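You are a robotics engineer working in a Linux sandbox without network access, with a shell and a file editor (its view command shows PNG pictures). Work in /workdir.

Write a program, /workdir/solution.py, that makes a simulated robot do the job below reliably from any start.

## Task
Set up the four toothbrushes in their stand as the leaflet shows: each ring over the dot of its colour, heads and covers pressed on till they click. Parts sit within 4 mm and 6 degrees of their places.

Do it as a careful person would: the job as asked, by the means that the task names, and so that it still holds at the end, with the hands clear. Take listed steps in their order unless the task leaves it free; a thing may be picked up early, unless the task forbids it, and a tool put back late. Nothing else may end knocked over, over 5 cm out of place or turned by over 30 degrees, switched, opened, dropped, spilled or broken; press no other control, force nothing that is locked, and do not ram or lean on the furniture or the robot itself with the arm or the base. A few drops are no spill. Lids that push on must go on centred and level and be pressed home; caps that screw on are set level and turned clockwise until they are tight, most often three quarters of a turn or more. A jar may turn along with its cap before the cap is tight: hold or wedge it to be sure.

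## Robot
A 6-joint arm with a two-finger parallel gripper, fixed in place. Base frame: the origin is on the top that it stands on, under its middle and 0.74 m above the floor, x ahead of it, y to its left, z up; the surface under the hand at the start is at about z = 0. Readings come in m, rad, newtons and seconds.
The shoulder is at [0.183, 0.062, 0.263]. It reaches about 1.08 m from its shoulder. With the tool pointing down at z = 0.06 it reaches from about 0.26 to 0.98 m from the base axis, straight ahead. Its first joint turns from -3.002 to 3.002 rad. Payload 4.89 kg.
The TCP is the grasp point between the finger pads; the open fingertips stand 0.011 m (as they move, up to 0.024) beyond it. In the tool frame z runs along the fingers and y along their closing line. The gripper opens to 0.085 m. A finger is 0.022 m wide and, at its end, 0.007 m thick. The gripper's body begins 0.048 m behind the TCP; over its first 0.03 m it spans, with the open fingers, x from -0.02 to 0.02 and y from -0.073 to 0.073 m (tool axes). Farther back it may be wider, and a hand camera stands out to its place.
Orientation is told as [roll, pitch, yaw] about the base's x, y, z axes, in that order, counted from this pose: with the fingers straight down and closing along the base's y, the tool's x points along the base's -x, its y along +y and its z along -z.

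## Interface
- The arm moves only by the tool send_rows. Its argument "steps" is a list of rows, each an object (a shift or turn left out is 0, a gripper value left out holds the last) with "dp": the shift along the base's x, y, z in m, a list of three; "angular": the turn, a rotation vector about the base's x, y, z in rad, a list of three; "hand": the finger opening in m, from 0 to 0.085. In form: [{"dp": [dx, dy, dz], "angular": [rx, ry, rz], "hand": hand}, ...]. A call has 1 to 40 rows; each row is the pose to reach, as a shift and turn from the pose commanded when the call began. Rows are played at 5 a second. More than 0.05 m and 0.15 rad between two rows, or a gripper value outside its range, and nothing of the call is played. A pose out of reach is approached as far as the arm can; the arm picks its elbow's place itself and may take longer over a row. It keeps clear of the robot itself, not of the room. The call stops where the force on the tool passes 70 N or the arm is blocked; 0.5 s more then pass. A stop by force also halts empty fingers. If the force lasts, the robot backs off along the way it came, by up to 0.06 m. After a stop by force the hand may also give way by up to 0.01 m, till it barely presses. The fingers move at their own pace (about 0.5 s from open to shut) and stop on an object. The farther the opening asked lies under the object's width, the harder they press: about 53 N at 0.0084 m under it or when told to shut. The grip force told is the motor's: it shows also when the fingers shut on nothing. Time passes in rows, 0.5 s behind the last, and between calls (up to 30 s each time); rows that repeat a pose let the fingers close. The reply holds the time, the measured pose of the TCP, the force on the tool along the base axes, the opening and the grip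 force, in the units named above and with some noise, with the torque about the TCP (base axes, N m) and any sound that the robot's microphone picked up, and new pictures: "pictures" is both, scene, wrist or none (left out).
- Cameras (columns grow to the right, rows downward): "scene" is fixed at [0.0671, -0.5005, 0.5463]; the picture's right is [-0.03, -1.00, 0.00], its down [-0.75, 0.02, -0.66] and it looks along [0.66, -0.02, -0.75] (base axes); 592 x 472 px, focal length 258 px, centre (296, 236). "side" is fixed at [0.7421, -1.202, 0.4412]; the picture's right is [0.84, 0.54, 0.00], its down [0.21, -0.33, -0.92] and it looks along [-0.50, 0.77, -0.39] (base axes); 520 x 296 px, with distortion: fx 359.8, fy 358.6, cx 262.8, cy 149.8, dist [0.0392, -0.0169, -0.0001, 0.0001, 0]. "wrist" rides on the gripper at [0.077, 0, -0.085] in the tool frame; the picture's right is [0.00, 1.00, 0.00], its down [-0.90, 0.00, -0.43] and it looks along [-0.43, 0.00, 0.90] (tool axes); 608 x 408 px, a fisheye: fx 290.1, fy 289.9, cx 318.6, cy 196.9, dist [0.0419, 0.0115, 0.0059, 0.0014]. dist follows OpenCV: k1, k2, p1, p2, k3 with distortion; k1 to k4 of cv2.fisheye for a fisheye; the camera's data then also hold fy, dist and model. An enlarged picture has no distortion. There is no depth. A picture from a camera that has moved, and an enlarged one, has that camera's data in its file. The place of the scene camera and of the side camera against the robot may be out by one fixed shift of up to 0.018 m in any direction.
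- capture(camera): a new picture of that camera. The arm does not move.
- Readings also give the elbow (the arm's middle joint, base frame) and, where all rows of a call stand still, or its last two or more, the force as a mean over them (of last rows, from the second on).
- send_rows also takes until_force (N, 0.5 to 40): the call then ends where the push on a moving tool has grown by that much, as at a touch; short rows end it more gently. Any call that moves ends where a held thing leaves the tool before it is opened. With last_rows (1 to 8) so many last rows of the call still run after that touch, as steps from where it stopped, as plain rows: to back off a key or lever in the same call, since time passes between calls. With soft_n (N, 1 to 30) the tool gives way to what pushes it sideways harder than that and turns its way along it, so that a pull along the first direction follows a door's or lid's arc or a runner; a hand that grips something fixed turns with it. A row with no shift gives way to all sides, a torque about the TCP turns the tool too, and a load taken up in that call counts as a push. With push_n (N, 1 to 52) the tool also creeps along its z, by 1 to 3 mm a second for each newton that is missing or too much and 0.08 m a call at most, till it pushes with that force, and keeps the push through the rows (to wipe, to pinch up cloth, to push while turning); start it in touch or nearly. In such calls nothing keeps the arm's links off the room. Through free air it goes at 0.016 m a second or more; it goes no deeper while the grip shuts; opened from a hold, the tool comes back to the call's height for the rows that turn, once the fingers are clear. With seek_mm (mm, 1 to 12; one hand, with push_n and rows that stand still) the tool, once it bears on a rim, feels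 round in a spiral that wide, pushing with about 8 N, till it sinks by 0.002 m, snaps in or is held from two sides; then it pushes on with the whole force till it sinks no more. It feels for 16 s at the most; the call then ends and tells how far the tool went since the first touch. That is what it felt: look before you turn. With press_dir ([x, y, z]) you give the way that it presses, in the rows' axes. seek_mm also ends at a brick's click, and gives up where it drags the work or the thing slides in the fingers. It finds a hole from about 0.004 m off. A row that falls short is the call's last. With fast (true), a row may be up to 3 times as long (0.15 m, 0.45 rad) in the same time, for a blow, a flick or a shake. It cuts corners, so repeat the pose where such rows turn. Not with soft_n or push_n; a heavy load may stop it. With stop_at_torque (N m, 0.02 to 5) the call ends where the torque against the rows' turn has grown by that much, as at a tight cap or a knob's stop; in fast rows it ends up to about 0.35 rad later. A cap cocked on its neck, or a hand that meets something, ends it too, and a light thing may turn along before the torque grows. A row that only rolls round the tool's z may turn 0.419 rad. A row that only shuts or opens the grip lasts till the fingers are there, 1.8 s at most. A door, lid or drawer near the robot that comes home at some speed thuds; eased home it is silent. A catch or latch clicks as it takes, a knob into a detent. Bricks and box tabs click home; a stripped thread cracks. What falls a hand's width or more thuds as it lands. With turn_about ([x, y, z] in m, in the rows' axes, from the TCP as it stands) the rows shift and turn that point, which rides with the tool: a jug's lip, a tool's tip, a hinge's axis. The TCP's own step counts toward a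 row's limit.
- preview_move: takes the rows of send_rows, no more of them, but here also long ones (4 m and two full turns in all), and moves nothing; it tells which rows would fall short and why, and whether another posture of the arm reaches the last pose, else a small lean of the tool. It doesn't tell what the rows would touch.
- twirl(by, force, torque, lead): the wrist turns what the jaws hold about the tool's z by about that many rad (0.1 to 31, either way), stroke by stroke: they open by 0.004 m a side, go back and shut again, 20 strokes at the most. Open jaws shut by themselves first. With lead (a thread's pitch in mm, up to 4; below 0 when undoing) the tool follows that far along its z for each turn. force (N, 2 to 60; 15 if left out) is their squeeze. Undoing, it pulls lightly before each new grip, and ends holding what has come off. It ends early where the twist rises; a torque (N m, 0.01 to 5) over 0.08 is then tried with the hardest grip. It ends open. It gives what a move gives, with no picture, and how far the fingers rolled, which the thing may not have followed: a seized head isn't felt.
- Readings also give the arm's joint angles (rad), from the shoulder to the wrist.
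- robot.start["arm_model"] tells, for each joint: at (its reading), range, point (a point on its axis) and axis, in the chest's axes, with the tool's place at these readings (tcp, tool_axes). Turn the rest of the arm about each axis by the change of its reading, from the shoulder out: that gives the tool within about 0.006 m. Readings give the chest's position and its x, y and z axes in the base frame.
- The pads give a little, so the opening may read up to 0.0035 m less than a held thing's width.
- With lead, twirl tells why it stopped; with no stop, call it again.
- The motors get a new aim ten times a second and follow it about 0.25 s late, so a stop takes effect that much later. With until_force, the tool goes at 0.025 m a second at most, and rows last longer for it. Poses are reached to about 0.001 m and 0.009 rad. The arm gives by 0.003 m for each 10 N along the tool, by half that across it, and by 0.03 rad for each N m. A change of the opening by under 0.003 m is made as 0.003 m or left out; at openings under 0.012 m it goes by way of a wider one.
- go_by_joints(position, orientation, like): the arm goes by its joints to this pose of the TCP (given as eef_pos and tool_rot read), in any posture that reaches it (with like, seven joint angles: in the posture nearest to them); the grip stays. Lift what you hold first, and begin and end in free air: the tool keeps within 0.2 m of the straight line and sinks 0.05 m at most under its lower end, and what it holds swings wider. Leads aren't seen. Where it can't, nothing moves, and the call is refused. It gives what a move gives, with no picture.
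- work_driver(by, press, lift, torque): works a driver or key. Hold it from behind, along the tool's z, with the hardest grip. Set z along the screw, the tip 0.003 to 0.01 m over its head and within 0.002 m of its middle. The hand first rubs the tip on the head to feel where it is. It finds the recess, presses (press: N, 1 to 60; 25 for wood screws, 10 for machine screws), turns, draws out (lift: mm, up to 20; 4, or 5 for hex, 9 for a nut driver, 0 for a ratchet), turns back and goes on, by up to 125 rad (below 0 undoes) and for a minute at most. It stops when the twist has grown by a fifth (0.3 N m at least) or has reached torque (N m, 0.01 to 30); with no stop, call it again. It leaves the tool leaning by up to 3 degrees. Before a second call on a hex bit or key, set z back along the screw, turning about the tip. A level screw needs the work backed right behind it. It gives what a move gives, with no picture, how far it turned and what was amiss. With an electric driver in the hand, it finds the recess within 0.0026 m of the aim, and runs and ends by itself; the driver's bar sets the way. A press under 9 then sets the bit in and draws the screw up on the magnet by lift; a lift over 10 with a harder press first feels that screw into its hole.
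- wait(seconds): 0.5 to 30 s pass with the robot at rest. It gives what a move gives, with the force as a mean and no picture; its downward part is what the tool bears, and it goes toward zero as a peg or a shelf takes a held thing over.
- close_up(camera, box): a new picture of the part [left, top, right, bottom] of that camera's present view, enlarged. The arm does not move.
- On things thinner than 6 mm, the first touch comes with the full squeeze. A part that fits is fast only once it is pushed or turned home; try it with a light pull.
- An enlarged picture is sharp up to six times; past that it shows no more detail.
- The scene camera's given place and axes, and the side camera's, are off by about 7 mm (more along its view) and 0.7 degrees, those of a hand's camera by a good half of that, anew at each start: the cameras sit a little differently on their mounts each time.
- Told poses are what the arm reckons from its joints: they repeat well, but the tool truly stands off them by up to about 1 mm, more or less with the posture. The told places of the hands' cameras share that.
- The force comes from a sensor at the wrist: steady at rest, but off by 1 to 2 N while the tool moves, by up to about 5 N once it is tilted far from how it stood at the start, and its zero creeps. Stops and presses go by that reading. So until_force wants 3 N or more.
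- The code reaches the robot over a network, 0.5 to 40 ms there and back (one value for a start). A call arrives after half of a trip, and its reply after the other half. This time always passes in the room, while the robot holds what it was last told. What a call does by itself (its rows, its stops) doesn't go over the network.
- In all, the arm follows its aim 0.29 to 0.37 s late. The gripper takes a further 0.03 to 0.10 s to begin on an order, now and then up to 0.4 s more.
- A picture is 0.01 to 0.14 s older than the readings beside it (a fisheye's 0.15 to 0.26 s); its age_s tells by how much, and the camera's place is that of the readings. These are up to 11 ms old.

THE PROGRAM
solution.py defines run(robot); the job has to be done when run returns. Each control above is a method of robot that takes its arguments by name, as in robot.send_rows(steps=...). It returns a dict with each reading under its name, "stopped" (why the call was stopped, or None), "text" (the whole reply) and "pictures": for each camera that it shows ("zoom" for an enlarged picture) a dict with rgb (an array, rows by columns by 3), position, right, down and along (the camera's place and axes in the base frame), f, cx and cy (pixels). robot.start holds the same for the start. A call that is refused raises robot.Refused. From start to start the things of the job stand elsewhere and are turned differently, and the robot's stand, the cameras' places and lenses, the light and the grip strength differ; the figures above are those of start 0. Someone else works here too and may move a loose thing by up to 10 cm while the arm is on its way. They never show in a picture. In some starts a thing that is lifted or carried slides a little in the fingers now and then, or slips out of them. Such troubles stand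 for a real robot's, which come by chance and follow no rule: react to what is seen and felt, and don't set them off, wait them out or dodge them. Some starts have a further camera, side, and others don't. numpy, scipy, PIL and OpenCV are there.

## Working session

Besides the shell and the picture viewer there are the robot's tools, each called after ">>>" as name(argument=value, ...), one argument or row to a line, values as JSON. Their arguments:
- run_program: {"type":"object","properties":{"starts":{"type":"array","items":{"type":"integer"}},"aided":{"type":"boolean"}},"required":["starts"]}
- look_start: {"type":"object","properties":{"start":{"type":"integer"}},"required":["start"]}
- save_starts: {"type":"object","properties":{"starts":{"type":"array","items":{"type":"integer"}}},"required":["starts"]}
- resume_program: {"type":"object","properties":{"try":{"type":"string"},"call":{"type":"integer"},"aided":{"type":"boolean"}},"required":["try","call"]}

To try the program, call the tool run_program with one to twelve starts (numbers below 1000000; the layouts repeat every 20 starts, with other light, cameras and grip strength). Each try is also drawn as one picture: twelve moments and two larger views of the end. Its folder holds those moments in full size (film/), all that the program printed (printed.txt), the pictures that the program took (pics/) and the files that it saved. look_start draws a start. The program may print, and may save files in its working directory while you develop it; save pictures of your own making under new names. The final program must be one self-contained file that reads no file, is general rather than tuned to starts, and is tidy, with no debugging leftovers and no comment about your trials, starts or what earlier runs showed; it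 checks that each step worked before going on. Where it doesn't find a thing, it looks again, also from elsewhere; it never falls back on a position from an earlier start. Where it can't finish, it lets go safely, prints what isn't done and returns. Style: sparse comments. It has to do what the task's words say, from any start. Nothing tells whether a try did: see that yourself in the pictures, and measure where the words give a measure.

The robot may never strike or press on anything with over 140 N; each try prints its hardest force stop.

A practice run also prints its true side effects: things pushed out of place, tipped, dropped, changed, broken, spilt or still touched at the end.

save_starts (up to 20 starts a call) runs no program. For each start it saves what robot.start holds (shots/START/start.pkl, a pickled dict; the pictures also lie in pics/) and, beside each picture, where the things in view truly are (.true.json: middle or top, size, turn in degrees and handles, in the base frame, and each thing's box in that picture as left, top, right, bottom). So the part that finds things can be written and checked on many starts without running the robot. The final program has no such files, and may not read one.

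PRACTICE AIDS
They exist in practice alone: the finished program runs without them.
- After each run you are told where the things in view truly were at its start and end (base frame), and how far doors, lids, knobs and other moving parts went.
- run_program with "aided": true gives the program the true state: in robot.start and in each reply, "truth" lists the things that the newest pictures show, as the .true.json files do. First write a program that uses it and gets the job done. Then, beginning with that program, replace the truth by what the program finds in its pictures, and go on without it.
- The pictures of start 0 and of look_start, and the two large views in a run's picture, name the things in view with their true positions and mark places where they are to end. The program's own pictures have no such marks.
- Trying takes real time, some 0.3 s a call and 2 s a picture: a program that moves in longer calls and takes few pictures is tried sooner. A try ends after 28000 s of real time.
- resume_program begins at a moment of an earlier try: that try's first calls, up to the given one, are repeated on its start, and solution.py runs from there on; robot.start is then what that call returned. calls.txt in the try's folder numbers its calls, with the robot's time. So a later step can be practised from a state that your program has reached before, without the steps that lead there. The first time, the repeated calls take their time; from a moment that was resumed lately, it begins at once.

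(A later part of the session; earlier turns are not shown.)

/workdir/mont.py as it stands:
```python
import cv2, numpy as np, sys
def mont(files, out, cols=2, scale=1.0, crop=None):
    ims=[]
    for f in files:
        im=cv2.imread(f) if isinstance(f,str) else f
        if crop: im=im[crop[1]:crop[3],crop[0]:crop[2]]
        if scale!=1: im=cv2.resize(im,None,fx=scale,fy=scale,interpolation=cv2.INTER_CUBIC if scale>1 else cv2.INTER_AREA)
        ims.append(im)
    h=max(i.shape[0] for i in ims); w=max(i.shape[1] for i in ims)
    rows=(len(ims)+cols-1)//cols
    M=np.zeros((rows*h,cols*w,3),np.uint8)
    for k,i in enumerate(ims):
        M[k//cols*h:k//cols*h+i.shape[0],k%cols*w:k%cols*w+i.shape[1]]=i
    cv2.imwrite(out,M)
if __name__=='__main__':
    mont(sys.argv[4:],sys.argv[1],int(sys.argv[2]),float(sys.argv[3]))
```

```bash
cd /workdir && cat held.py dev.py && sed -n 250,305p runs/059_start342/calls.txt | cut -c1-260
```

```text
from dev import *
import sys,time,types
def replay(run,ids=None,name=None):
    L=load(run)
    for i,l in enumerate(L):
        if not l['held'] or (ids and i not in ids) or (name and l['held'][0]!=name): continue
        v=view_of(l); j=Job.__new__(Job); j.arm=types.SimpleNamespace(tool=v.tool); j.held=Part(l['held'][0],None); j.in_hand=Pose(*l['held'][1:])
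        t=time.time(); shares=[]
        g=globals(); old=g['refine']
        def r(*a,**k): o=old(*a,**k); shares.append(round(o[1],2)); return o
        import dev; dev.refine=r; m=j.see_held(v); dev.refine=old
        pose=v.tool@j.in_hand; mid=pose.at(j.held.shape.length/2); T=[x for x in l['truth'] or [] if j.held.name in x['name']]
        e=''
        if T: x=min(T,key=lambda x:np.linalg.norm(x['centre']-mid)); e='err %s yaw %.1f tilt %s/%.1f'%((mid-x['centre'])*1000,wrap(pose.yaw+np.pi/2-x['yaw']*DEG)/DEG,x['tilt'],pose.tilt/DEG)
        print(i,j.held.name,'moved %.1f'%(m*1000),[float(s) for s in shares],e,'%.1fs'%(time.time()-t))
if __name__=='__main__': replay(sys.argv[1],name=sys.argv[2] if sys.argv[2:] else None)
import glob,pickle
from mont import mont
exec(''.join(open(f).read() for f in sorted(glob.glob('/workdir/src/[a-h]_*.py'))))
np.set_printoptions(precision=2,suppress=True,linewidth=200)
def overlay(view,items,crop=None,zoom=1.5,gamma=0.7):
    im=(255*(view.rgb[...,::-1]/255.)**gamma).astype(np.uint8); o=np.zeros(2)
    if crop:
        uv=np.vstack([outline(s,p,view)[1] for s,p in items]); c=(uv.min(0)+uv.max(0))/2; h=(uv.max(0)-uv.min(0)).max()/2+12
        o=c-h; zoom=crop/(2*h)
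        im=cv2.warpAffine(im,np.array([[zoom,0,-o[0]*zoom],[0,zoom,-o[1]*zoom]]),(crop,crop),flags=cv2.INTER_CUBIC)
    else: im=cv2.warpAffine(im,np.array([[zoom,0,0],[0,zoom,0.]]),(int(view.size[0]*zoom),int(view.size[1]*zoom)),flags=cv2.INTER_CUBIC)
    for s,p in items:
        for uv in outline(s,p,view,[i for i in items if i[1] is not p])[1]:
            cv2.circle(im,tuple(np.round((uv-o)*zoom*16).astype(int).tolist()),16,(0,0,255),-1,cv2.LINE_AA,4)
    return im
def show(p): return '%s yaw %.1f tilt %.2f'%(p.p*1000,p.yaw/DEG,p.tilt/DEG)
MOUNT0=np.r_[np.radians([0.02,0.73,0.43]),np.array([-1.9,2.3,-3.27])/1000]
def old(run,i,w=0.085):
    l=pickle.load(open(f'/workdir/runs/{run}/log.pkl','rb'))[i]
    return View(l['pic'],MOUNT0,Pose(l['p'],l['R']),w)
ALL={**SHAPES,'stand':STAND,'tray':TRAY,'stem':STEM,'tube':TUBE,'leaflet':LEAFLET}
def load(run):
    L=pickle.load(open(glob.glob(f'/workdir/runs/{run}*/log.pkl')[0],'rb'))
    return L
def view_of(l,mount=None):
    pic=dict(l['pic'],rgb=cv2.imdecode(np.frombuffer(l['png'],np.uint8),1)[...,::-1])
    if l['camera']!='wrist': return View(pic)
    return View(pic,l['mount'] if mount is None else mount,Pose(*l['tool']),l['width'])
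def sheet(run,ids,cols=3,size=608,marks=True,out='/workdir/v/a.png',crop=False):
    L=load(run); ims=[]
    for i in ids:
        v=view_of(L[i]); items=[(ALL[n],Pose(p,R)) for n,p,R,q in L[i]['fits']] if marks else []
        im=overlay(v,items,size if crop and items else None,zoom=size/608); cv2.putText(im,str(i),(3,20),0,0.7,(0,255,0),2); ims.append(im)
    mont(ims,out,cols)
250 449.2 s send_rows
251 450.2 s send_rows
252 451.4 s send_rows
253 451.5 s close_up
254 455.4 s send_rows
255 456.4 s send_rows
256 457.5 s send_rows
257 458.5 s send_rows
258 459.9 s send_rows
259 461.6 s send_rows
260 461.6 s close_up
261 464.9 s send_rows
262 464.9 s close_up
263 465.1 s close_up
264 469.7 s send_rows
265 469.7 s close_up
266 476.6 s send_rows
267 478.8 s send_rows
268 478.8 s capture
269 481.8 s send_rows
270 481.9 s capture
271 486.7 s send_rows
272 486.8 s capture
273 492.7 s send_rows
274 495.9 s send_rows
275 497.6 s send_rows
276 497.7 s close_up
277 498.7 s send_rows
278 503.6 s send_rows
279 507.8 s send_rows
280 507.9 s close_up
281 513.5 s send_rows
282 513.5 s close_up
283 519.1 s send_rows
284 519.1 s capture
285 522.0 s send_rows
286 523.5 s send_rows
287 523.5 s close_up
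288 525.6 s send_rows
289 526.9 s send_rows
290 526.9 s close_up
291 530.9 s send_rows
292 530.9 s close_up
293 539.9 s send_rows
294 539.9 s close_up
295 546.2 s send_rows
296 549.7 s send_rows
297 550.9 s send_rows
298 551.0 s close_up
299 560.2 s send_rows
300 560.2 s close_up
301 566.6 s send_rows
302 585.2 s send_rows
303 587.3 s send_rows
304 587.3 s close_up
305 590.8 s send_rows
```

```bash
cd /workdir && ls runs/059_start342/ && ls runs/059_start342/pics | grep png | tr '\n' ' ' | cut -c1-3000; echo; cat pv.py; cat runs/059_start342/pics/264_*.json; cat src/d_view.py
```

```text
calls.txt
film
film.png
pics
printed.txt
solution.py
000_scene.png 000_side.png 000_wrist.png 002_wrist.png 005_zoom.png 007_zoom.png 010_zoom.png 013_zoom.png 015_zoom.png 019_wrist.png 020_zoom.png 023_wrist.png 024_zoom.png 027_zoom.png 029_zoom.png 033_zoom.png 043_zoom.png 046_zoom.png 053_zoom.png 056_zoom.png 060_zoom.png 070_zoom.png 075_zoom.png 078_zoom.png 082_zoom.png 090_zoom.png 098_zoom.png 101_zoom.png 103_zoom.png 112_zoom.png 116_zoom.png 120_zoom.png 124_zoom.png 130_zoom.png 139_zoom.png 140_zoom.png 143_zoom.png 151_zoom.png 161_zoom.png 162_zoom.png 165_zoom.png 173_zoom.png 183_zoom.png 184_zoom.png 188_zoom.png 196_zoom.png 203_zoom.png 204_zoom.png 207_zoom.png 214_zoom.png 219_zoom.png 230_zoom.png 231_zoom.png 233_zoom.png 240_zoom.png 245_zoom.png 255_zoom.png 256_zoom.png 258_zoom.png 264_zoom.png 267_zoom.png 269_zoom.png 271_zoom.png 276_zoom.png 278_zoom.png 292_zoom.png 299_zoom.png 302_zoom.png 303_zoom.png 305_zoom.png 308_wrist.png 310_wrist.png 312_wrist.png 317_zoom.png 321_zoom.png 323_zoom.png 326_wrist.png 329_zoom.png 332_zoom.png 334_zoom.png 336_zoom.png 341_zoom.png 343_zoom.png 348_zoom.png 350_zoom.png 361_wrist.png 363_wrist.png 365_wrist.png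 369_zoom.png 373_zoom.png 375_zoom.png 385_wrist.png 387_wrist.png 389_wrist.png 393_zoom.png 396_zoom.png 398_zoom.png 408_wrist.png 410_wrist.png 412_wrist.png 417_zoom.png 420_zoom.png 422_zoom.png 433_wrist.png 435_wrist.png 437_wrist.png 441_zoom.png 444_zoom.png 446_zoom.png 456_wrist.png 458_wrist.png 460_wrist.png 464_zoom.png 467_zoom.png 469_zoom.png 480_wrist.png 482_wrist.png 484_wrist.png 488_zoom.png 492_zoom.png 494_zoom.png 503_wrist.png 506_wrist.png 508_wrist.png 513_zoom.png 516_zoom.png 519_zoom.png 522_wrist.png 525_zoom.png 528_zoom.png 531_zoom.png 534_zoom.png 538_zoom.png 541_zoom.png 546_zoom.png 549_zoom.png 551_zoom.png 554_zoom.png 558_zoom.png 561_zoom.png 563_zoom.png 566_zoom.png 568_zoom.png 579_wrist.png 581_wrist.png 583_wrist.png 587_zoom.png 590_zoom.png 593_zoom.png 597_wrist.png 600_zoom.png 603_zoom.png 605_zoom.png 607_zoom.png 610_zoom.png 613_zoom.png 617_zoom.png 619_zoom.png 628_wrist.png 630_wrist.png 632_wrist.png 636_zoom.png 639_zoom.png 643_zoom.png 646_wrist.png 649_zoom.png 652_zoom.png 654_zoom.png 656_zoom.png 659_zoom.png 661_zoom.png 672_wrist.png 675_wrist.png 677_wrist.png 681_zoom.png 684_zoom.png 687_zoom.png 690_wrist.png 693_zoom.png 696_zoom.png 699_zoom.png 701_zoom.png 710_wrist.png 712_wrist.png 714_wrist.png 718_zoom.png 721_zoom.png 729_zoom.png 735_zoom.png 745_zoom.png 746_zoom.png 749_zoom.png 756_zoom.png 770_zoom.png 771_zoom.png 775_zoom.png 782_zoom.png 793_zoom.png 794_zoom.png 798_zoom.png 802_zoom.png 806_zoom.png 811_zoom.png 818_zoom.png 833_zoom.png 834_zoom.png 838_zoom.png 840_zoom.png 843_zoom.png 845_zoom.png 847_wrist.png 

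import sys,glob,cv2,numpy as np
rows=[]
for a in sys.argv[1:]:
    run,ids=a.split(':'); ims=[]
    for i in ids.split(','):
        f=glob.glob(f'/workdir/runs/{run}/pics/{int(i):03d}_*.png')[0]; im=cv2.resize(cv2.imread(f),(300,300),interpolation=cv2.INTER_AREA)
        cv2.putText(im,f'{run[-3:]} {i}',(3,18),0,0.6,(0,255,0),2); ims.append(im)
    rows.append(np.hstack(ims))
w=max(r.shape[1] for r in rows)
cv2.imwrite('/workdir/v/a.png',np.vstack([np.pad(r,((0,0),(0,w-r.shape[1]),(0,0))) for r in rows]))
{"position": [0.347, -0.6324, 0.2972], "right": [-0.753, -0.658, 0.0118], "down": [-0.5923, 0.6854, 0.4236], "along": [-0.2868, 0.312, -0.9058], "f": 789.4, "cx": 282.3, "cy": 74.2, "age_s": 0.214}

# ---------------------------------------------------------------- pictures

class View:
    """A picture with its camera; `mount` corrects the told place and axes of the camera."""

    def __init__(self, picture, mount=np.zeros(6), tool=None, opening=0.0):
        self.rgb = np.ascontiguousarray(picture['rgb'])
        self.tool, self.opening = tool, opening
        u, _, vt = np.linalg.svd(np.array([picture[k] for k in ('right', 'down', 'along')], float))
        self.told = Pose(picture['position'], (u @ vt).T)
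        self.focal = np.array([picture['f'], picture.get('fy', picture['f'])])
        self.centre = np.array([picture['cx'], picture['cy']]) - 0.5
        self.model, self.dist = picture.get('model'), picture.get('dist')
        self.size = np.array(self.rgb.shape[1::-1])
        self.tone = np.sqrt(self.rgb.astype(np.float32) + 6)
        self.heed, self.slopes = np.ones(self.rgb.shape[:2], np.float32), {}
        self.remount(mount)

    def remount(self, mount):
        self.pose = self.told @ Pose(mount[3:], turn(mount[:3]))
        return self

    def project(self, points):
        q = (np.asarray(points) - self.pose.p) @ self.pose.R
        r = np.maximum(np.hypot(q[..., 0], q[..., 1]), 1e-9)
        if self.model == 'fisheye':
            t = np.arctan2(r, q[..., 2])
            gain = t * np.polyval([*self.dist[3::-1], 1], t * t) / r
        else:
            gain = 1 / np.maximum(q[..., 2], 1e-6)
            if self.dist is not None:
                gain = gain * np.polyval([self.dist[1], self.dist[0], 1], np.minimum(r * gain, 1.2) ** 2)
        return q[..., :2] * gain[..., None] * self.focal + self.centre

    def inside(self, pixels, border=2):
        return ((pixels >= border) & (pixels <= self.size - 1 - border)).all(-1)

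    def scale(self, point):
        """Pixels for each metre at that point."""
        across = unit(np.cross(point - self.pose.p, self.pose.R[:, 1])) * MM
        return np.linalg.norm(self.project(point + across) - self.project(point)) / MM

    def overlook(self, points):
        """From now on, edges within the hull of these points do not count."""
        hull = cv2.convexHull(self.project(points).round().astype(np.int32))
        cv2.fillConvexPoly(self.heed, hull, 0)
        cv2.polylines(self.heed, [hull], True, 0, 4)
        self.slopes.clear()

    def colours(self, points):
        return sample(self.rgb, self.project(points)).astype(float)

    def behind_fingers(self, points):
        if self.tool is None:
            return np.zeros(points.shape[:-1], bool)
        w, tip = self.opening / 2, finger_tip(self.opening)
        eye = self.tool.inverse()(self.pose.p)
        ray = self.tool.inverse()(points) - eye
        ray[np.abs(ray) < 1e-9] = 1e-9
        hidden = np.zeros(points.shape[:-1], bool)
        boxes = [((-0.012, w + 0.0002, tip - 0.039), (0.012, w + 0.012, tip + 0.001)),
                 ((-0.02, w + 0.002, -0.08), (0.02, w + 0.05, tip - 0.038)),
                 ((-0.01, w + 0.002, tip - 0.04), (0.01, w + 0.022, tip - 0.012)),
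                 ((-0.03, 0, -0.1), (0.03, 0.07, -0.06))]
        for (low, high), side in itertools.product(boxes, (1, -1)):
            t = (np.array([low, high])[:, None] * (1, side, 1) - eye) / ray.reshape(-1, 3)
            enter, leave = t.min(0).max(-1), t.max(0).min(-1)
            hidden |= ((enter < leave) & (enter < 1) & (leave > 0)).reshape(hidden.shape)
        return hidden


def sample(image, pixels):
    flat = pixels.reshape(-1, 2).astype(np.float32)
    rows = np.resize(flat, (len(flat) // 1024 + 1, 1024, 2))
    out = cv2.remap(image, rows, None, cv2.INTER_LINEAR)
    return out.reshape(-1, *image.shape[2:])[:len(flat)].reshape(*pixels.shape[:-1], *image.shape[2:])


def hidden_by(shape, pose, points, eye):
    """Which of the points the shape hides from the eye."""
    if shape.clear:
        return np.zeros(len(points), bool)
    start = pose.inverse()(points)
    ray = unit(pose.inverse()(eye) - start)
    foot, axis, length, r0, r1, bore = (np.array(column) for column in zip(*shape.pieces))
    offset = start[:, None] - foot
    s, ds = (offset * axis).sum(-1), ray @ axis.T + 1e-12
    offset, across = offset - s[..., None] * axis, ray[:, None] - ds[..., None] * axis
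    a, b = (across ** 2).sum(-1) + 1e-12, (offset * across).sum(-1)

    def chord(radius):
        root = np.sqrt(np.maximum(b * b - a * ((offset ** 2).sum(-1) - radius ** 2), 0))
        return (-b - root) / a, (-b + root) / a

    ends = np.array([0.05 * MM - s, length - 0.05 * MM - s]) / ds
    enter, leave = chord(np.minimum(r0, r1) - 0.05 * MM)
    enter, leave = np.maximum(np.maximum(enter, ends.min(0)), 0), np.minimum(leave, ends.max(0))
    free = chord(bore + 0.05 * MM)
    through = (bore > 0) & (free[0] <= enter) & (leave <= free[1])
    return ((enter < leave) & ~through).any(-1)


def outline(shape, pose, view, others=()):
    """The edges that the view should show: points, their pixels, normals there and weights."""
    eye = pose.inverse()(view.pose.p)
    points, tangents, weights = [], [], []
    for centre, axis, r, weight in shape.circles:
        a = np.linspace(0, 2 * np.pi, int(np.clip(r * 5000, 8, 40)), endpoint=False)[:, None]
        u = unit(np.cross(axis, eye - centre))
        v = np.cross(axis, u)
        points.append(centre + r * (np.cos(a) * u + np.sin(a) * v))
        tangents.append(np.cos(a) * v - np.sin(a) * u)
        weights.append(np.full(len(a), weight))
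    for a, b in shape.lines:
        points.append(np.linspace(a, b, 30))
        tangents.append(np.tile(unit(b - a), (30, 1)))
        weights.append(np.ones(30))
    for foot, axis, length, r0, r1, _ in shape.pieces:
        along = (eye - foot) @ axis
        towards = eye - foot - along * axis
        cosine = (r0 + (r1 - r0) * along / length) / np.linalg.norm(towards)
        if abs(cosine) > 0.9 or length < 2 * MM:
            continue
        count = int(np.clip(length / (2 * MM), 3, 22))
        t = (np.arange(count)[:, None] + 0.5) / count
        for side in (1, -1):
            out = cosine * unit(towards) + side * np.sqrt(1 - cosine ** 2) * np.cross(axis, unit(towards))
            line = length * axis + (r1 - r0) * out
            points.append(foot + r0 * out + t * line)
            tangents.append(np.tile(unit(line), (count, 1)))
            weights.append(np.full(count, 1.5 if r0 > 1.5 * MM else 0.5))
    points, tangents, weights = pose(np.vstack(points)), np.vstack(tangents) @ pose.R.T, np.hstack(weights)
    pixels = view.project(points)
    keep = view.inside(pixels, 6) & ~view.behind_fingers(points)
    for other, place in [(shape, pose), *others]:
        keep &= ~hidden_by(other, place, points, view.pose.p)
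    along = unit(view.project(points[keep] + tangents[keep] * 0.1 * MM) - pixels[keep])
    return points[keep], pixels[keep], along[:, ::-1] * (1, -1), weights[keep]


def edge_strength(view, pixels, normals, blur):
    """0 to 1: how clear an edge with that normal lies at each pixel."""
    blur = round(blur, 1)
    if blur not in view.slopes:
        smooth = cv2.GaussianBlur(view.tone, (0, 0), blur)
        gx, gy = (cv2.Sobel(smooth, cv2.CV_32F, *d, scale=blur / 8) for d in ((1, 0), (0, 1)))
        tensor = np.dstack([(gx * gx).sum(2), (gx * gy).sum(2), (gy * gy).sum(2)])
        view.slopes[blur] = tensor * view.heed[..., None], max(6 * np.median(tensor[..., 0] + tensor[..., 2]), 0.003)
    tensor, floor = view.slopes[blur]
    xx, xy, yy = np.moveaxis(sample(tensor, pixels), -1, 0)
    nx, ny = normals[..., 0], normals[..., 1]
    energy = np.maximum(xx * nx * nx + 2 * xy * nx * ny + yy * ny * ny, 0)
    return energy / (xx + yy + floor) * energy / (xx + yy + 1e-9), energy


def best_fit(fits):
    return max(fits, key=lambda fit: fit[1])


def search(shape, poses, shifts, views, blur, others=()):
    """The pose and shift whose outline lies best on the pictures' edges, and its score."""
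    best = (poses[0], 0.0)
    for pose in poses:
        scores = np.zeros(len(shifts))
        for view in views:
            points, _, normals, weights = outline(shape, pose, view, others)
            if len(points) >= 12:
                sigma = max(1.0, blur * view.scale(pose.at(shape.length / 2)))
                clarity, _ = edge_strength(view, view.project(points + shifts[:, None]), normals, sigma)
                scores += clarity @ weights / weights.sum() / len(views)
        if scores.max() > best[1]:
            best = (pose.shifted(shifts[scores.argmax()]), scores.max())
    return best


def nearest_edges(view, pixels, normals, reach):
    """For each pixel, the way along its normal to the likeliest edge, and that edge's clarity."""
    steps = np.linspace(-2, 2, 33) * reach
    clarity, energy = edge_strength(view, pixels[:, None] + steps[:, None] * normals[:, None],
                                    normals[:, None], float(np.clip(round(reach / 3), 1, 3)))
    left, mid, right = energy[:, :-2], energy[:, 1:-1], energy[:, 2:]
    peaks = (mid > left) & (mid >= right)
    merit = peaks * clarity[:, 1:-1] * mid ** 0.25 * np.exp(-0.5 * (steps[1:-1] / reach) ** 2)
    i, k = np.arange(len(pixels)), merit.argmax(1)
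    bend = np.minimum(left[i, k] - 2 * mid[i, k] + right[i, k], -1e-9)
    way = steps[k + 1] + np.clip(0.5 * (left[i, k] - right[i, k]) / bend, -1, 1) * (steps[1] - steps[0])
    return way, clarity[i, k + 1] * peaks[i, k]


def refine(shape, pose, views, spread, prior=None, frame=np.eye(3), others=()):
    """Fits the outline to the edges. `spread` is how far the pose may lie from the prior:
    three shifts and three turns along the frame's axes. Returns the pose and the share that fits."""
    prior, share = prior or pose, 0.0
    for reach in np.array([1.0, 0.7, 0.5, 0.35, 0.25, 0.2, 0.2]) * MM:
        rows, ways, trust, counts = [], [], [], []
        for view in views:
            points, pixels, normals, weights = outline(shape, pose, view, others)
            if len(points) < 12:
                continue
            scale = view.scale(pose.at(shape.length / 2))
            way, clarity = nearest_edges(view, pixels, normals, max(reach * scale, 1.0))
            slope = np.stack([((view.project(points + 0.1 * MM * e) - pixels) * normals).sum(1)
                              for e in np.eye(3)], 1) / (0.1 * MM * scale)
            rows.append(np.hstack([slope @ frame, np.cross(points - pose.p, slope) @ frame]))
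            ways.append(way / scale)
            trust.append(clarity * weights / weights.sum())
            counts.append(np.full(len(way), max(reach, 1.0 / scale)))
        if not rows:
            return pose, 0.0
        rows, ways, trust, width = np.vstack(rows), np.hstack(ways), np.hstack(trust), np.hstack(counts)
        off = np.r_[(pose.p - prior.p) @ frame, turn_of(pose.R @ prior.R.T) @ frame]
        pull, step = 1 / np.array(spread) ** 2, np.zeros(6)
        for _ in range(4):
            fitting = trust / (1 + (2 * (ways - rows @ step) / width) ** 2) ** 2
            w = fitting * 30 / (width / 2) ** 2
            step = np.linalg.solve(rows.T * w @ rows + np.diag(pull), rows.T @ (w * ways) - pull * off)
        pose = Pose(pose.p + frame @ step[:3], turn(frame @ step[3:]) @ pose.R)
        share = (trust * (np.abs(ways - rows @ step) < width)).sum() / len(views)
    return pose, share
```

```bash
cd /workdir && cat src/f_arm.py src/c_shapes.py; cat dbg.py
```

```text
# ---------------------------------------------------------------- the arm

class Trouble(Exception):
    """A step did not work."""


class Dropped(Trouble):
    """The held part left the fingers."""


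class HemmedIn(Trouble):
    """The hand has no room to take the part where it is."""


class Missing(Trouble):
    """A search of the whole top did not find the part."""


class Arm:
    SHIFT_STEP, TURN_STEP = MM, 0.5 * DEG

    def __init__(self, robot):
        self.robot = robot
        start, model = robot.start, robot.start['arm_model']
        self.moving = [i for i, axis in enumerate(model['axis']) if np.any(axis)]
        chest = Pose(start['chest position'], np.array(start['chest axes']).T)
        self.rest = np.array(model['at'])[self.moving]
        self.limits = np.array(model['range'])[self.moving].T
        self.pivots = chest(np.array(model['point'])[self.moving])
        self.axes = unit(np.array(model['axis'])[self.moving]) @ chest.R.T
        self.rest_tool = chest @ Pose(model['tcp'], np.array(model['tool_axes']).T)
        self.mount, self.opening, self.clicks = np.zeros(6), min(start['gripper_width'], 0.085), 0
        self.read(start)
        self.aim, self.misses = self.tool, []
        self.eye = View(start['pictures']['wrist'])
        self.eye_in_tool = self.tool.inverse() @ self.eye.told

    def read(self, reply):
        self.tool = Pose(reply['eef_pos'], Rotation.from_euler('xyz', reply['tool_rot']).as_matrix() @ DOWN)
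        self.joints = np.array(reply['joint angles'])[self.moving]
        self.force = np.array(reply['contact_force'])
        self.width, self.stopped = reply['gripper_width'], reply.get('stopped')
        self.clicks += any(word in str(reply.get('heard')) for word in ('snap', 'click'))
        return reply

    def chain(self, joints):
        """The tool's pose, its Jacobian and the joints' places at these joint angles."""
        R, p, pivots, axes = np.eye(3), np.zeros(3), [], []
        for pivot, axis, angle in zip(self.pivots, self.axes, joints - self.rest):
            pivots.append(R @ pivot + p)
            axes.append(R @ axis)
            R = R @ turn(axis * angle)
            p = pivots[-1] - R @ pivot
        tool, pivots, axes = Pose(p, R) @ self.rest_tool, np.array(pivots), np.array(axes)
        return tool, np.hstack([np.cross(axes, tool.p - pivots), axes]).T, pivots

    def solve(self, goal):
        """The joint angles for a pose, or None where the arm cannot comfortably take it."""
        bearing = np.arctan2(*(goal.p - self.pivots[0])[1::-1])
        joints = np.array([bearing - 0.2, 0.3, 1.5, 1.8, np.pi / 2, 0.0])
        joints[5] = joints[0] - tool_angles(goal.R)[0]
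        low, high = self.limits[0] + 0.06, self.limits[1] - 0.06
        low[2], high[2] = low[2] + 0.22, high[2] - 0.035
        low[4], high[4] = 15 * DEG, 140 * DEG  # bent farther, the wrist brings the hand against the arm
        for _ in range(25):
            tool, jacobian, _ = self.chain(joints)
            error = np.r_[goal.p - tool.p, turn_of(goal.R @ tool.R.T)]
            if np.abs(error).max() < 5e-4:
                joints[5] = wrap(joints[5])
                return joints if low[5] < joints[5] < high[5] else None
            step = np.linalg.solve(jacobian.T @ jacobian + 1e-5 * np.eye(6), jacobian.T @ error)
            joints = joints + step / max(1.0, 2 * np.abs(step).max())
            joints[:5] = np.clip(joints[:5], low[:5], high[:5])
        return None

    def easy_yaw(self, point):
        """The yaw that leaves the last joint in the middle of its range there."""
        return np.arctan2(*(point - self.pivots[0])[1::-1]) - 0.2

    def within_reach(self, point):
        return 0.2 < np.linalg.norm((point - self.pivots[0])[:2]) < 1.05

    def reaches(self, *poses):
        """Whether the arm can take all the poses; near its own base the robot is asked about the last."""
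        if any(self.solve(pose) is None or any(apart(pose, miss) < 0.02 for miss in self.misses) for pose in poses):
            return False
        goal = poses[-1]
        if np.linalg.norm((goal.p - self.pivots[0])[:2]) > 0.33:
            return True
        return 'fall short' not in self.robot.preview_move(steps=[self.row(pose) for pose in poses[-2:]])['text']

    def row(self, pose):
        return {'dp': (pose.p - self.aim.p).tolist(), 'angular': turn_of(pose.R @ self.aim.R.T).tolist()}

    def send(self, poses, **options):
        """Plays the poses as rows. Returns the reply."""
        while True:
            rows = [{**self.row(pose), 'hand': self.opening} for pose in poses[:40]]
            count = next((i for i, row in enumerate(rows) if np.linalg.norm(row['angular']) > 2.8), len(rows))
            try:
                reply = self.read(self.robot.send_rows(steps=rows[:count], **options))
            except self.robot.Refused as refusal:
                raise Trouble('the arm refused a move') from refusal
            self.aim, poses = poses[count - 1], poses[count:]
            if reply['stopped'] or (poses and np.linalg.norm(self.aim.p - self.tool.p) > 0.01):
                self.aim, poses = self.tool, []
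            if 'left the tool' in (reply['stopped'] or ''):
                raise Dropped('it slipped out of the fingers')
            if not poses:
                return reply

    def follow(self, corners, step=0.04, hold=2, **options):
        """Goes through the poses by straight lines; tells whether it got to the last."""
        poses, last = [], self.aim
        for corner in corners:
            twist = turn_of(corner.R @ last.R.T)
            count = int(max(np.linalg.norm(corner.p - last.p) / step, np.linalg.norm(twist) / 0.14)) + 1
            poses += [Pose(last.p + (corner.p - last.p) * t, turn(twist * t) @ last.R)
                      for t in np.arange(1, count + 1) / count]
            last = corner
        reply = self.send(poses + [last] * hold, **options)
        self.aim = self.tool
        return not reply['stopped'] and np.linalg.norm(self.tool.p - last.p) < 4 * MM

    def unwind(self, point, height=0.47):
        """Where straight lines get nowhere: rises, and goes by the joints into its usual posture over the point."""
        self.follow([self.tool.shifted(Z * max(0.0, height - self.tool.p[2]))])
        yaw = self.easy_yaw(point)
        goal, like = Pose([*point[:2], height], tool_axes(yaw)), np.zeros(7)
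        if self.tool.p[2] > height - 0.05 and self.solve(goal) is not None:
            like[self.moving] = self.solve(goal)
            with suppress(self.robot.Refused):
                self.read(self.robot.go_by_joints(position=goal.p.tolist(), orientation=[0, 0, yaw],
                                                  like=like.tolist()))
            self.aim = self.tool

    def settle(self, goal, lever):
        """Puts the point `lever` of the tool exactly in place. The arm moves in whole steps of
        shift and turn, so a slight tilt makes up what lies between two shifts."""
        for gain in (1, 0.75, 0.75):
            twist = turn_of(goal.R @ self.tool.R.T)
            turns = np.vstack([np.zeros(3), np.round(twist / self.TURN_STEP) + lattice(1, 1)]) * self.TURN_STEP
            left = goal(lever) - self.tool(lever) - np.cross(turns, self.tool.R @ lever)
            shifts = np.round(left / self.SHIFT_STEP) * self.SHIFT_STEP
            cost = np.linalg.norm(np.hstack([(left - shifts)[:, :2], 0.012 * (turns - twist)]), axis=1)
            best = cost.argmin()
            if cost[0] < cost[best] + 0.1 * MM and not shifts[0, :2].any() and abs(shifts[0, 2]) < 1.5 * MM:
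                return
            self.shift(gain * shifts[best], gain * turns[best])

    def shift(self, by, twist=np.zeros(3)):
        return self.send([Pose(self.aim.p + by, turn(twist) @ self.aim.R)] * 2)

    def grip(self, opening):
        self.opening = opening
        self.send([self.aim] * 3)

    def picture(self, points=None):
        """A wrist picture, enlarged round the points if any are given."""
        if points is None:
            picture = self.robot.capture(camera='wrist')['pictures']['wrist']
        else:
            self.eye.told = self.tool @ self.eye_in_tool
            pixels = self.eye.remount(self.mount).project(points)
            half = np.clip(np.ptp(pixels, axis=0).max() / 2 + 6, 34, 200)
            middle = np.clip((pixels.min(0) + pixels.max(0)) / 2, half, self.eye.size - half)
            box = [int(v) for v in (*(middle - half), *(middle + half))]
            picture = self.robot.close_up(camera='wrist', box=box)['pictures']['zoom']
        return View(picture, self.mount, self.tool, self.width)


# ---------------------------------------------------------------- the parts (mm)

# The stand and the trays face along x, like the parts in them.
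HOLES = np.array([(0, y, 8) for y in (-90, -30, 30, 90)]) * MM
DOTS = HOLES[:, None] + np.array([(31.5, 0, 28.2), (-31.5, 0, 28.2)]) * MM
SIDE_DOTS = HOLES[:, None] + np.array([(38, 0, 10), (-38, 0, 10)]) * MM
STAND_HALF, TRAY_HALF = np.array([38, 125]) * MM, np.array([75, 125]) * MM
TRAY_FLOOR, TRAY_RIM, TRAY_WALL, CUP_TOP, TALLEST = np.array([4.4, 11.6, 2.4, 24, 208]) * MM
BACK_ROW, FRONT_ROW = (np.array([(x, y, 4.4) for y in (-90, -30, 30, 90)]) * MM for x in (-38, 38))
BOARD = Pose(4.5 * MM * Z, turn(-30 * DEG * Y))
COLOURS = {'blue': (75, 135, 210), 'pink': (230, 135, 170), 'green': (90, 180, 95), 'orange': (240, 135, 45)}


class Shape:
    """Round pieces (foot, axis, length, r0, r1, bore), circles and lines, in a thing's frame."""

    def __init__(self, length, radius, clear=False):
        self.length, self.radius, self.clear = length * MM, radius * MM, clear
        self.pieces, self.circles, self.lines = [], [], []

    def piece(self, z0, z1, r0, r1=None, bore=0.0, foot=(0, 0, 0), axis=Z):
        r1 = r0 if r1 is None else r1
        self.pieces.append(((foot + axis * z0) * MM, axis, (z1 - z0) * MM, r0 * MM, r1 * MM, bore * MM))

    def circle(self, z, r, foot=(0, 0, 0), axis=Z, weight=1.0):
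        self.circles.append(((foot + axis * z) * MM, axis, r * MM, weight))

    def rectangle(self, z, half, corner):
        for a, b, side in ((0, 1, 1), (0, 1, -1), (1, 0, 1), (1, 0, -1)):
            ends = np.full((2, 3), float(z))
            ends[:, a], ends[:, b] = (corner - half[a], half[a] - corner), side * half[b]
            self.lines.append(ends * MM)


def make_stand():
    s = Shape(36, 0, clear=True)
    for dot in DOTS.reshape(-1, 3):
        s.circle(0, 4.6, dot / MM)
    return s


def make_tray():
    s = Shape(11.6, 0, clear=True)
    s.rectangle(11.6, TRAY_HALF / MM, 16)
    s.rectangle(11.6, (TRAY_HALF - TRAY_WALL) / MM, 16)
    return s


def make_leaflet():
    """The board's outline. It leans back from its foot."""
    s, corners = Shape(264, 0, clear=True), BOARD([(0, -0.21, 0), (0, 0.21, 0), (0, 0.21, 0.3), (0, -0.21, 0.3)])
    s.lines = [corners[[i, i - 1]] for i in range(4)]
    return s


def make_handle():
    s = Shape(147, 13.6)
    for piece in ((0, 83, 13.6), (83, 112, 13.6, 13), (112, 117, 10.2), (117, 118, 10.2, 9.2),
                  (118, 126, 5.5), (126, 127, 5.5, 4.5), (127, 146.2, 2), (146.2, 147, 2, 1.35)):
        s.piece(*piece)
    for z, r in ((112, 13), (117, 10.2), (118, 9.2), (126, 5.5), (127, 4.5)):
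        s.circle(z, r)
    s.circle(146.2, 2, weight=3)
    s.circle(147, 1.35, weight=3)
    return s


def make_ring():
    s = Shape(8.3, 9.35)
    s.piece(0, 8.3, 9.35, bore=5.95)
    for z, r in itertools.product((0, 8.3), (5.95, 9.35)):
        s.circle(z, r)
    return s


def make_stem(foot_weight):
    """As much of a head as looks the same from all sides."""
    s = Shape(65.5, 6.6)
    for piece in ((0, 23, 6.6), (23, 30, 6.6, 5.35), (30, 37, 5.35, 4.3), (37, 43.5, 4.3, 3.4), (43.5, 54, 3.4)):
        s.piece(*piece)
    s.circle(0, 6.6, weight=foot_weight)
    return s


def make_head():
    s, disc = make_stem(3), np.array([0, 0, 58.6])
    s.piece(-2.7, 1.95, 6.5, foot=disc, axis=X)
    s.circle(-2.7, 6.5, disc, X, weight=1.5)
    s.circle(1.95, 6.5, disc, X, weight=1.5)
    for count, r in ((11, 4.37), (5, 1.82)):
        for a in np.arange(count) * 2 * np.pi / count:
            foot = disc + r * np.array([0, np.cos(a), np.sin(a)])
            s.piece(1.95, 7.9, 1.0, foot=foot, axis=X)
            s.circle(7.9, 1.0, foot, X, weight=0.5)
    return s


def make_cover(end_weight):
    s = Shape(86, 13, clear=True)
    s.piece(0, 84.5, 12.95)
    s.piece(0, 82.4, 10.6)
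    for z, r, weight in ((0, 12.95, 1), (0, 10.6, 1), (82.5, 10.55, 2), (84.6, 12.55, 1.5), (86.1, 10.2, 1)):
        s.circle(z, r, weight=weight * end_weight)
    return s


STAND, TRAY, LEAFLET, STEM, TUBE = make_stand(), make_tray(), make_leaflet(), make_stem(1), make_cover(0.35)
SHAPES = {'handle': make_handle(), 'ring': make_ring(), 'head': make_head(), 'cover': make_cover(1)}


def laid(shape):
    """The pose of a shape that lies along x with its middle over the origin."""
    return Pose((-shape.length / 2, 0, shape.radius), turn(Y * np.pi / 2))


def finger_tip(opening):
    """How far the fingertips stand beyond the TCP."""
    return np.sqrt((57.5 * MM) ** 2 - (opening / 2 - 5.5 * MM) ** 2) - 33 * MM
# ---- development wrapper: records calls, pictures and fits
import pickle as _pk, time as _tm, traceback as _tb
np.set_printoptions(precision=1,suppress=True,linewidth=220)
_L=[]; _S=dict(truth=None,t=0,n=0,job=None,depth=0,cpu=_tm.process_time())
_F=open('trace.txt','w')
def _say(*a): print('%3d'%_S['n'],' '*_S['depth'],*a,file=_F); _F.flush()
def _show(p): return '%s yaw %.1f tilt %.1f'%(p.p*1000,p.yaw/DEG,p.tilt/DEG) if p else None
_K={}
def _watch(T,at=None):
    j=_S['job']
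    for t in T:
        c=np.array(t['centre']); known=_K.setdefault(t['name'],[])
        if j and j.held and j.held.name in t['name'] and at is not None and np.linalg.norm(c-at)<np.linalg.norm(j.in_hand.at(j.held.shape.length/2))+0.01: continue
        if not any(np.linalg.norm(c-k)<0.004 for k in known):
            known.append(c)
            if _S['n']>0 and not (j and j.stand and c[2]>0.07 and np.linalg.norm((j.stand(HOLES)-c)[:,:2],axis=1).min()<0.005 and t['tilt']<5): _say('NEW',t['name'],c*1000,t['yaw'],t['tilt'])
class _Robot:
    def __init__(s,r): s.Refused=r.Refused; s.r=r; s.start=r.start; _S['truth']=r.start.get('truth'); _watch(_S['truth'] or [])
    def __getattr__(s,n):
        def f(**k):
            r=getattr(s.r,n)(**k); _S['n']+=1
            if r.get('truth'): _S['truth']=r['truth']; _watch(r['truth'],np.array(r.get('eef_pos') or (_S['job'].arm.tool.p if _S['job'] else [0,0,0])))
            if n=='send_rows':
                _say('.',len(k['steps']),'rows',np.array(r['eef_pos'])*1000,'F',np.array(r['contact_force']),'w %.1f'%(r['gripper_width']*1000),r.get('heard') or '',(r['stopped'] or '')[:70])
            if n in('capture','close_up'):
                pic=list(r['pictures'].values())[0]; j=_S['job']
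                _L.append(dict(pic={a:b for a,b in pic.items() if a!='rgb'},png=cv2.imencode('.jpg',pic['rgb'][...,::-1],[1,97,cv2.IMWRITE_JPEG_SAMPLING_FACTOR,cv2.IMWRITE_JPEG_SAMPLING_FACTOR_444])[1].tobytes(),n=_S['n'],truth=_S['truth'],camera=k['camera'],fits=[],mount=j.arm.mount,tool=(j.arm.tool.p,j.arm.tool.R),width=j.arm.width,held=j.held and (j.held.name,j.in_hand.p.copy(),j.in_hand.R)))
                _say('picture',len(_L)-1)
            return r
        return f
_refine=refine
def refine(shape,pose,views,spread,*a,**k):
    out=_refine(shape,pose,views,spread,*a,**k)
    name=next(n for n,s in {**SHAPES,'stand':STAND,'tray':TRAY,'stem':STEM,'tube':TUBE,'leaflet':LEAFLET}.items() if s is shape)
    mid=out[0].at(shape.length/2); T=[t for t in _S['truth'] or [] if name.replace('stem','head').replace('tube','cover') in t['name']]; extra=''
    if T:
        t=min(T,key=lambda t:np.linalg.norm(t['centre']-mid)); extra='| err %s yaw %.1f (tilt %s)'%((mid-t['centre'])*1000,wrap(out[0].yaw+np.pi/2-t['yaw']*DEG)/DEG,t['tilt'])
    _say('fit',name,_show(out[0]),'share %.2f'%out[1],extra)
    if _L: _L[-1]['fits'].append((name,out[0].p,out[0].R,out[1]))
    return out
_calibrate=calibrate
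def calibrate(*a):
    out=_calibrate(*a); _say('mount',out[0][:3]/DEG,out[0][3:]*1000,_show(out[1])); return out
def _brief(x):
    if isinstance(x,Part): return (x.colour or '')+x.name
    if isinstance(x,Pose): return _show(x)
    if isinstance(x,View): return ''
    if isinstance(x,list): return [_brief(y) for y in x]
    if isinstance(x,float): return '%.4f'%x
    if isinstance(x,np.ndarray): return x*1000
    return x
def _trace(name):
    f=getattr(Job,name)
    def g(s,*a,**k):
        _S['job']=s; _say('>',name,*[_brief(x) for x in a if not isinstance(x,Pose)]); _S['depth']+=1
        try:
            out=f(s,*a,**k)
            if name=='plan_grip': _say('= grip',out.p*1000,tool_angles(out.R)/DEG)
            elif out is not None: _say('=',_brief(out))
            return out
        except Trouble as e:
            _say('!',repr(e)); raise
        finally: _S['depth']-=1
    setattr(Job,name,g)
for _n,_f in [*vars(Scout).items(),*vars(Job).items()]:
    if callable(_f) and _n not in ('has_colour','hull','bodies','is_taken','can_stand_up','far_first','is_over','is_open','open_spots','build','report','find_face','is_on','do_step','misturns','links_clear','parking','hover','sits_right','go_up','loose_things','__init__','blocks','others','route','travel','viewpoint','look_at','overview','guesses','fence','furnish','floor','home','room','rise','member','height','fixed_views','best_spin','choose') and not _n.startswith('_'): _trace(_n)
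_run=run
def run(robot):
    t=_tm.time()
    try: _run(_Robot(robot))
    except Exception: print(_tb.format_exc()[-200:]); _say(_tb.format_exc())
    finally:
        _pk.dump(_L,open('log.pkl','wb')); print('real %.0f s, cpu %.0f s, pictures %d'%(_tm.time()-t,_tm.process_time()-_S['cpu'],len(_L)))
_see_button=see_button
def see_button(pose,view):
    out=_see_button(pose,view); T=[t for t in _S['truth'] or [] if 'handle' in t['name']]
    t=T and min(T,key=lambda t:np.linalg.norm(t['centre']-pose.at(0.0735)))
    _say('button',out and '%.1f'%(out.yaw/DEG),'err %.1f'%(wrap(out.yaw+np.pi/2-t['yaw']*DEG)/DEG) if out and t else ''); return out
```

```bash
cd /workdir && cat src/g_find.py | sed -n 95,171p; grep -n "head" runs/060*/trace.txt | sed -n 1,5p; grep -n "> fit_on" runs/060*/trace.txt; python3 pv.py 059_start342:258,264,267,269 059_start342:271,276,278,292
```

```text
def see_button(pose, view):
    """The handle's pose spun to where its dark button shows, or None.
    The button stands proud, so only its upper rim keeps its place in a view from above."""
    eye, aside = pose.inverse()(view.pose.p), np.arange(-70, 71) * DEG
    spins = np.arctan2(eye[1], eye[0]) + aside
    spin, height, r, a = np.meshgrid(spins, np.arange(91.5, 103, 0.5), (3.5, 4, 5, 5.5),
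                                     np.linspace(10, 170, 13) * DEG, indexing='ij')
    bearing = spin + r * np.cos(a) / 13.3
    points = pose(np.stack([13.3 * np.cos(bearing), 13.3 * np.sin(bearing), height + r * np.sin(a)], -1) * MM)
    light = view.colours(points).sum(-1) + 10
    inner, outer = light[:, :, :2].sum(2), light[:, :, 2:].sum(2)
    contrast = (outer - inner) / (outer + inner) * view.inside(view.project(points)).all(2)
    best = np.unravel_index(contrast.mean(-1).argmax(), contrast.shape[:2])
    clear = np.quantile(contrast[best], 0.25) > 0.14 and abs(aside[best[0]]) < 66 * DEG
    return pose.spun(spins[best[0]]) if clear else None


def tint(rgb):
    rgb = np.log(np.asarray(rgb, float) + 8)
    return rgb[..., ::2] - rgb[..., 1:2]


def read_dots(stand, view):
    """The stand's pose, facing the side that has blue on the left, and each hole's colour with its tint."""
    patch = lattice(2 * MM, MM)
    tints = tint(np.median(view.colours(stand(DOTS)[:, :, None] + patch).reshape(4, -1, 3), axis=1))
    grey = tint(np.median(view.colours(stand(DOTS * (0.7, 0.65, 1)).reshape(-1, 1, 3) + patch), axis=(0, 1)))
    likeness = {name: unit(tints - grey) @ unit(tint(rgb)) for name, rgb in COLOURS.items()}
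    order = max(itertools.permutations(COLOURS), key=lambda names: sum(likeness[n][i] for i, n in enumerate(names)))
    if min(likeness[n][i] for i, n in enumerate(order)) < 0.7:
        return stand, None
    dots = list(zip(order, tints))
    return (stand, dict(dots)) if order.index('blue') < 2 else (stand.spun(np.pi), dict(dots[::-1]))


def read_tray(tray, view):
    """Whether the tray holds the handles or the heads, and its pose turned to face as they do."""
    fits = []
    for (name, row), side in itertools.product((('handle', BACK_ROW), ('head', FRONT_ROW)), (tray, tray.spun(np.pi))):
        scores = [search(SHAPES[name], [side @ upright(slot)], lattice(2 * MM, MM), [view], MM)[1] for slot in row]
        fits.append(((name, side), sum(scores)))
    return best_fit(fits)[0]


def calibrate(sightings, stand):
    """The wrist camera's mount and the stand's pose from (view, pixels of the dots) seen from all round."""
    def placed(x):
        return stand.shifted(x[6:9]).spun(x[9])

    def misses(x):
        dots = placed(x)(DOTS.reshape(-1, 3))
        return np.hstack([(view.remount(x[:6]).project(dots) - pixels).ravel() / view.scale(stand.p) / MM
                          for view, pixels in sightings] + [x[:3] / 0.03, x[3:6] / 0.03])

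    fit = least_squares(misses, np.zeros(10), loss='soft_l1', f_scale=0.3, x_scale=MM)
    return fit.x[:6], placed(fit.x)


def ring_colour(pose, view, dots, others):
    points = outline(SHAPES['ring'], pose, view, others)[0]
    middle = pose.at(SHAPES['ring'].length / 2)
    radial = points - middle - ((points - middle) @ pose.R[:, 2:]) * pose.R[:, 2]
    seen = unit(np.median(tint(view.colours(points - radial + unit(radial) * 7.6 * MM)), axis=0))
    return max(dots, key=lambda name: seen @ unit(dots[name]))


def ring_blobs(view, middle, reach, colour):
    """Places that show a ring of that tint, the likeliest first."""
    places, rgb, seen = top_view(view, middle * (1, 1, 0) + Z * 0.01, reach, MM)
    along, across = np.moveaxis(tint(rgb) @ np.array([unit(colour), unit(colour)[::-1] * (1, -1)]).T, -1, 0)
    alike = np.clip(along / np.linalg.norm(colour), 0, 1.1) ** 2 * np.exp(-(across / 0.25) ** 2) * seen
    alike *= sample(view.heed, view.project(places))
    r = np.hypot(*np.mgrid[-20:21, -20:21])
    inner, outer = ((mask / mask.sum()).astype(np.float32) for mask in ((r > 4) & (r < 9), (r > 13) & (r < 20)))
    score = cv2.filter2D(alike.astype(np.float32), -1, inner - 1.2 * outer)
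    return [places[at] for at in peaks_of(score, 15, 4) if score[at] > 0.15]
522:175   > install head 0
523:175    > fit_on head 0
524:175     > pick head
525:175      > plan_grip head
529:177      > confirm head
73: 23    > fit_on handle 0
130: 41    > fit_on handle 3
184: 57    > fit_on handle 1
251: 78    > fit_on handle 2
308: 97    > fit_on bluering 0
362:117    > fit_on orangering 3
416:137    > fit_on pinkring 1
470:157    > fit_on greenring 2
523:175    > fit_on head 0
597:200    > fit_on head 3
669:223    > fit_on head 1
741:246    > fit_on head 2
816:271    > fit_on cover 0
876:294    > fit_on cover 3
934:315    > fit_on cover 1
992:337    > fit_on cover 2
```

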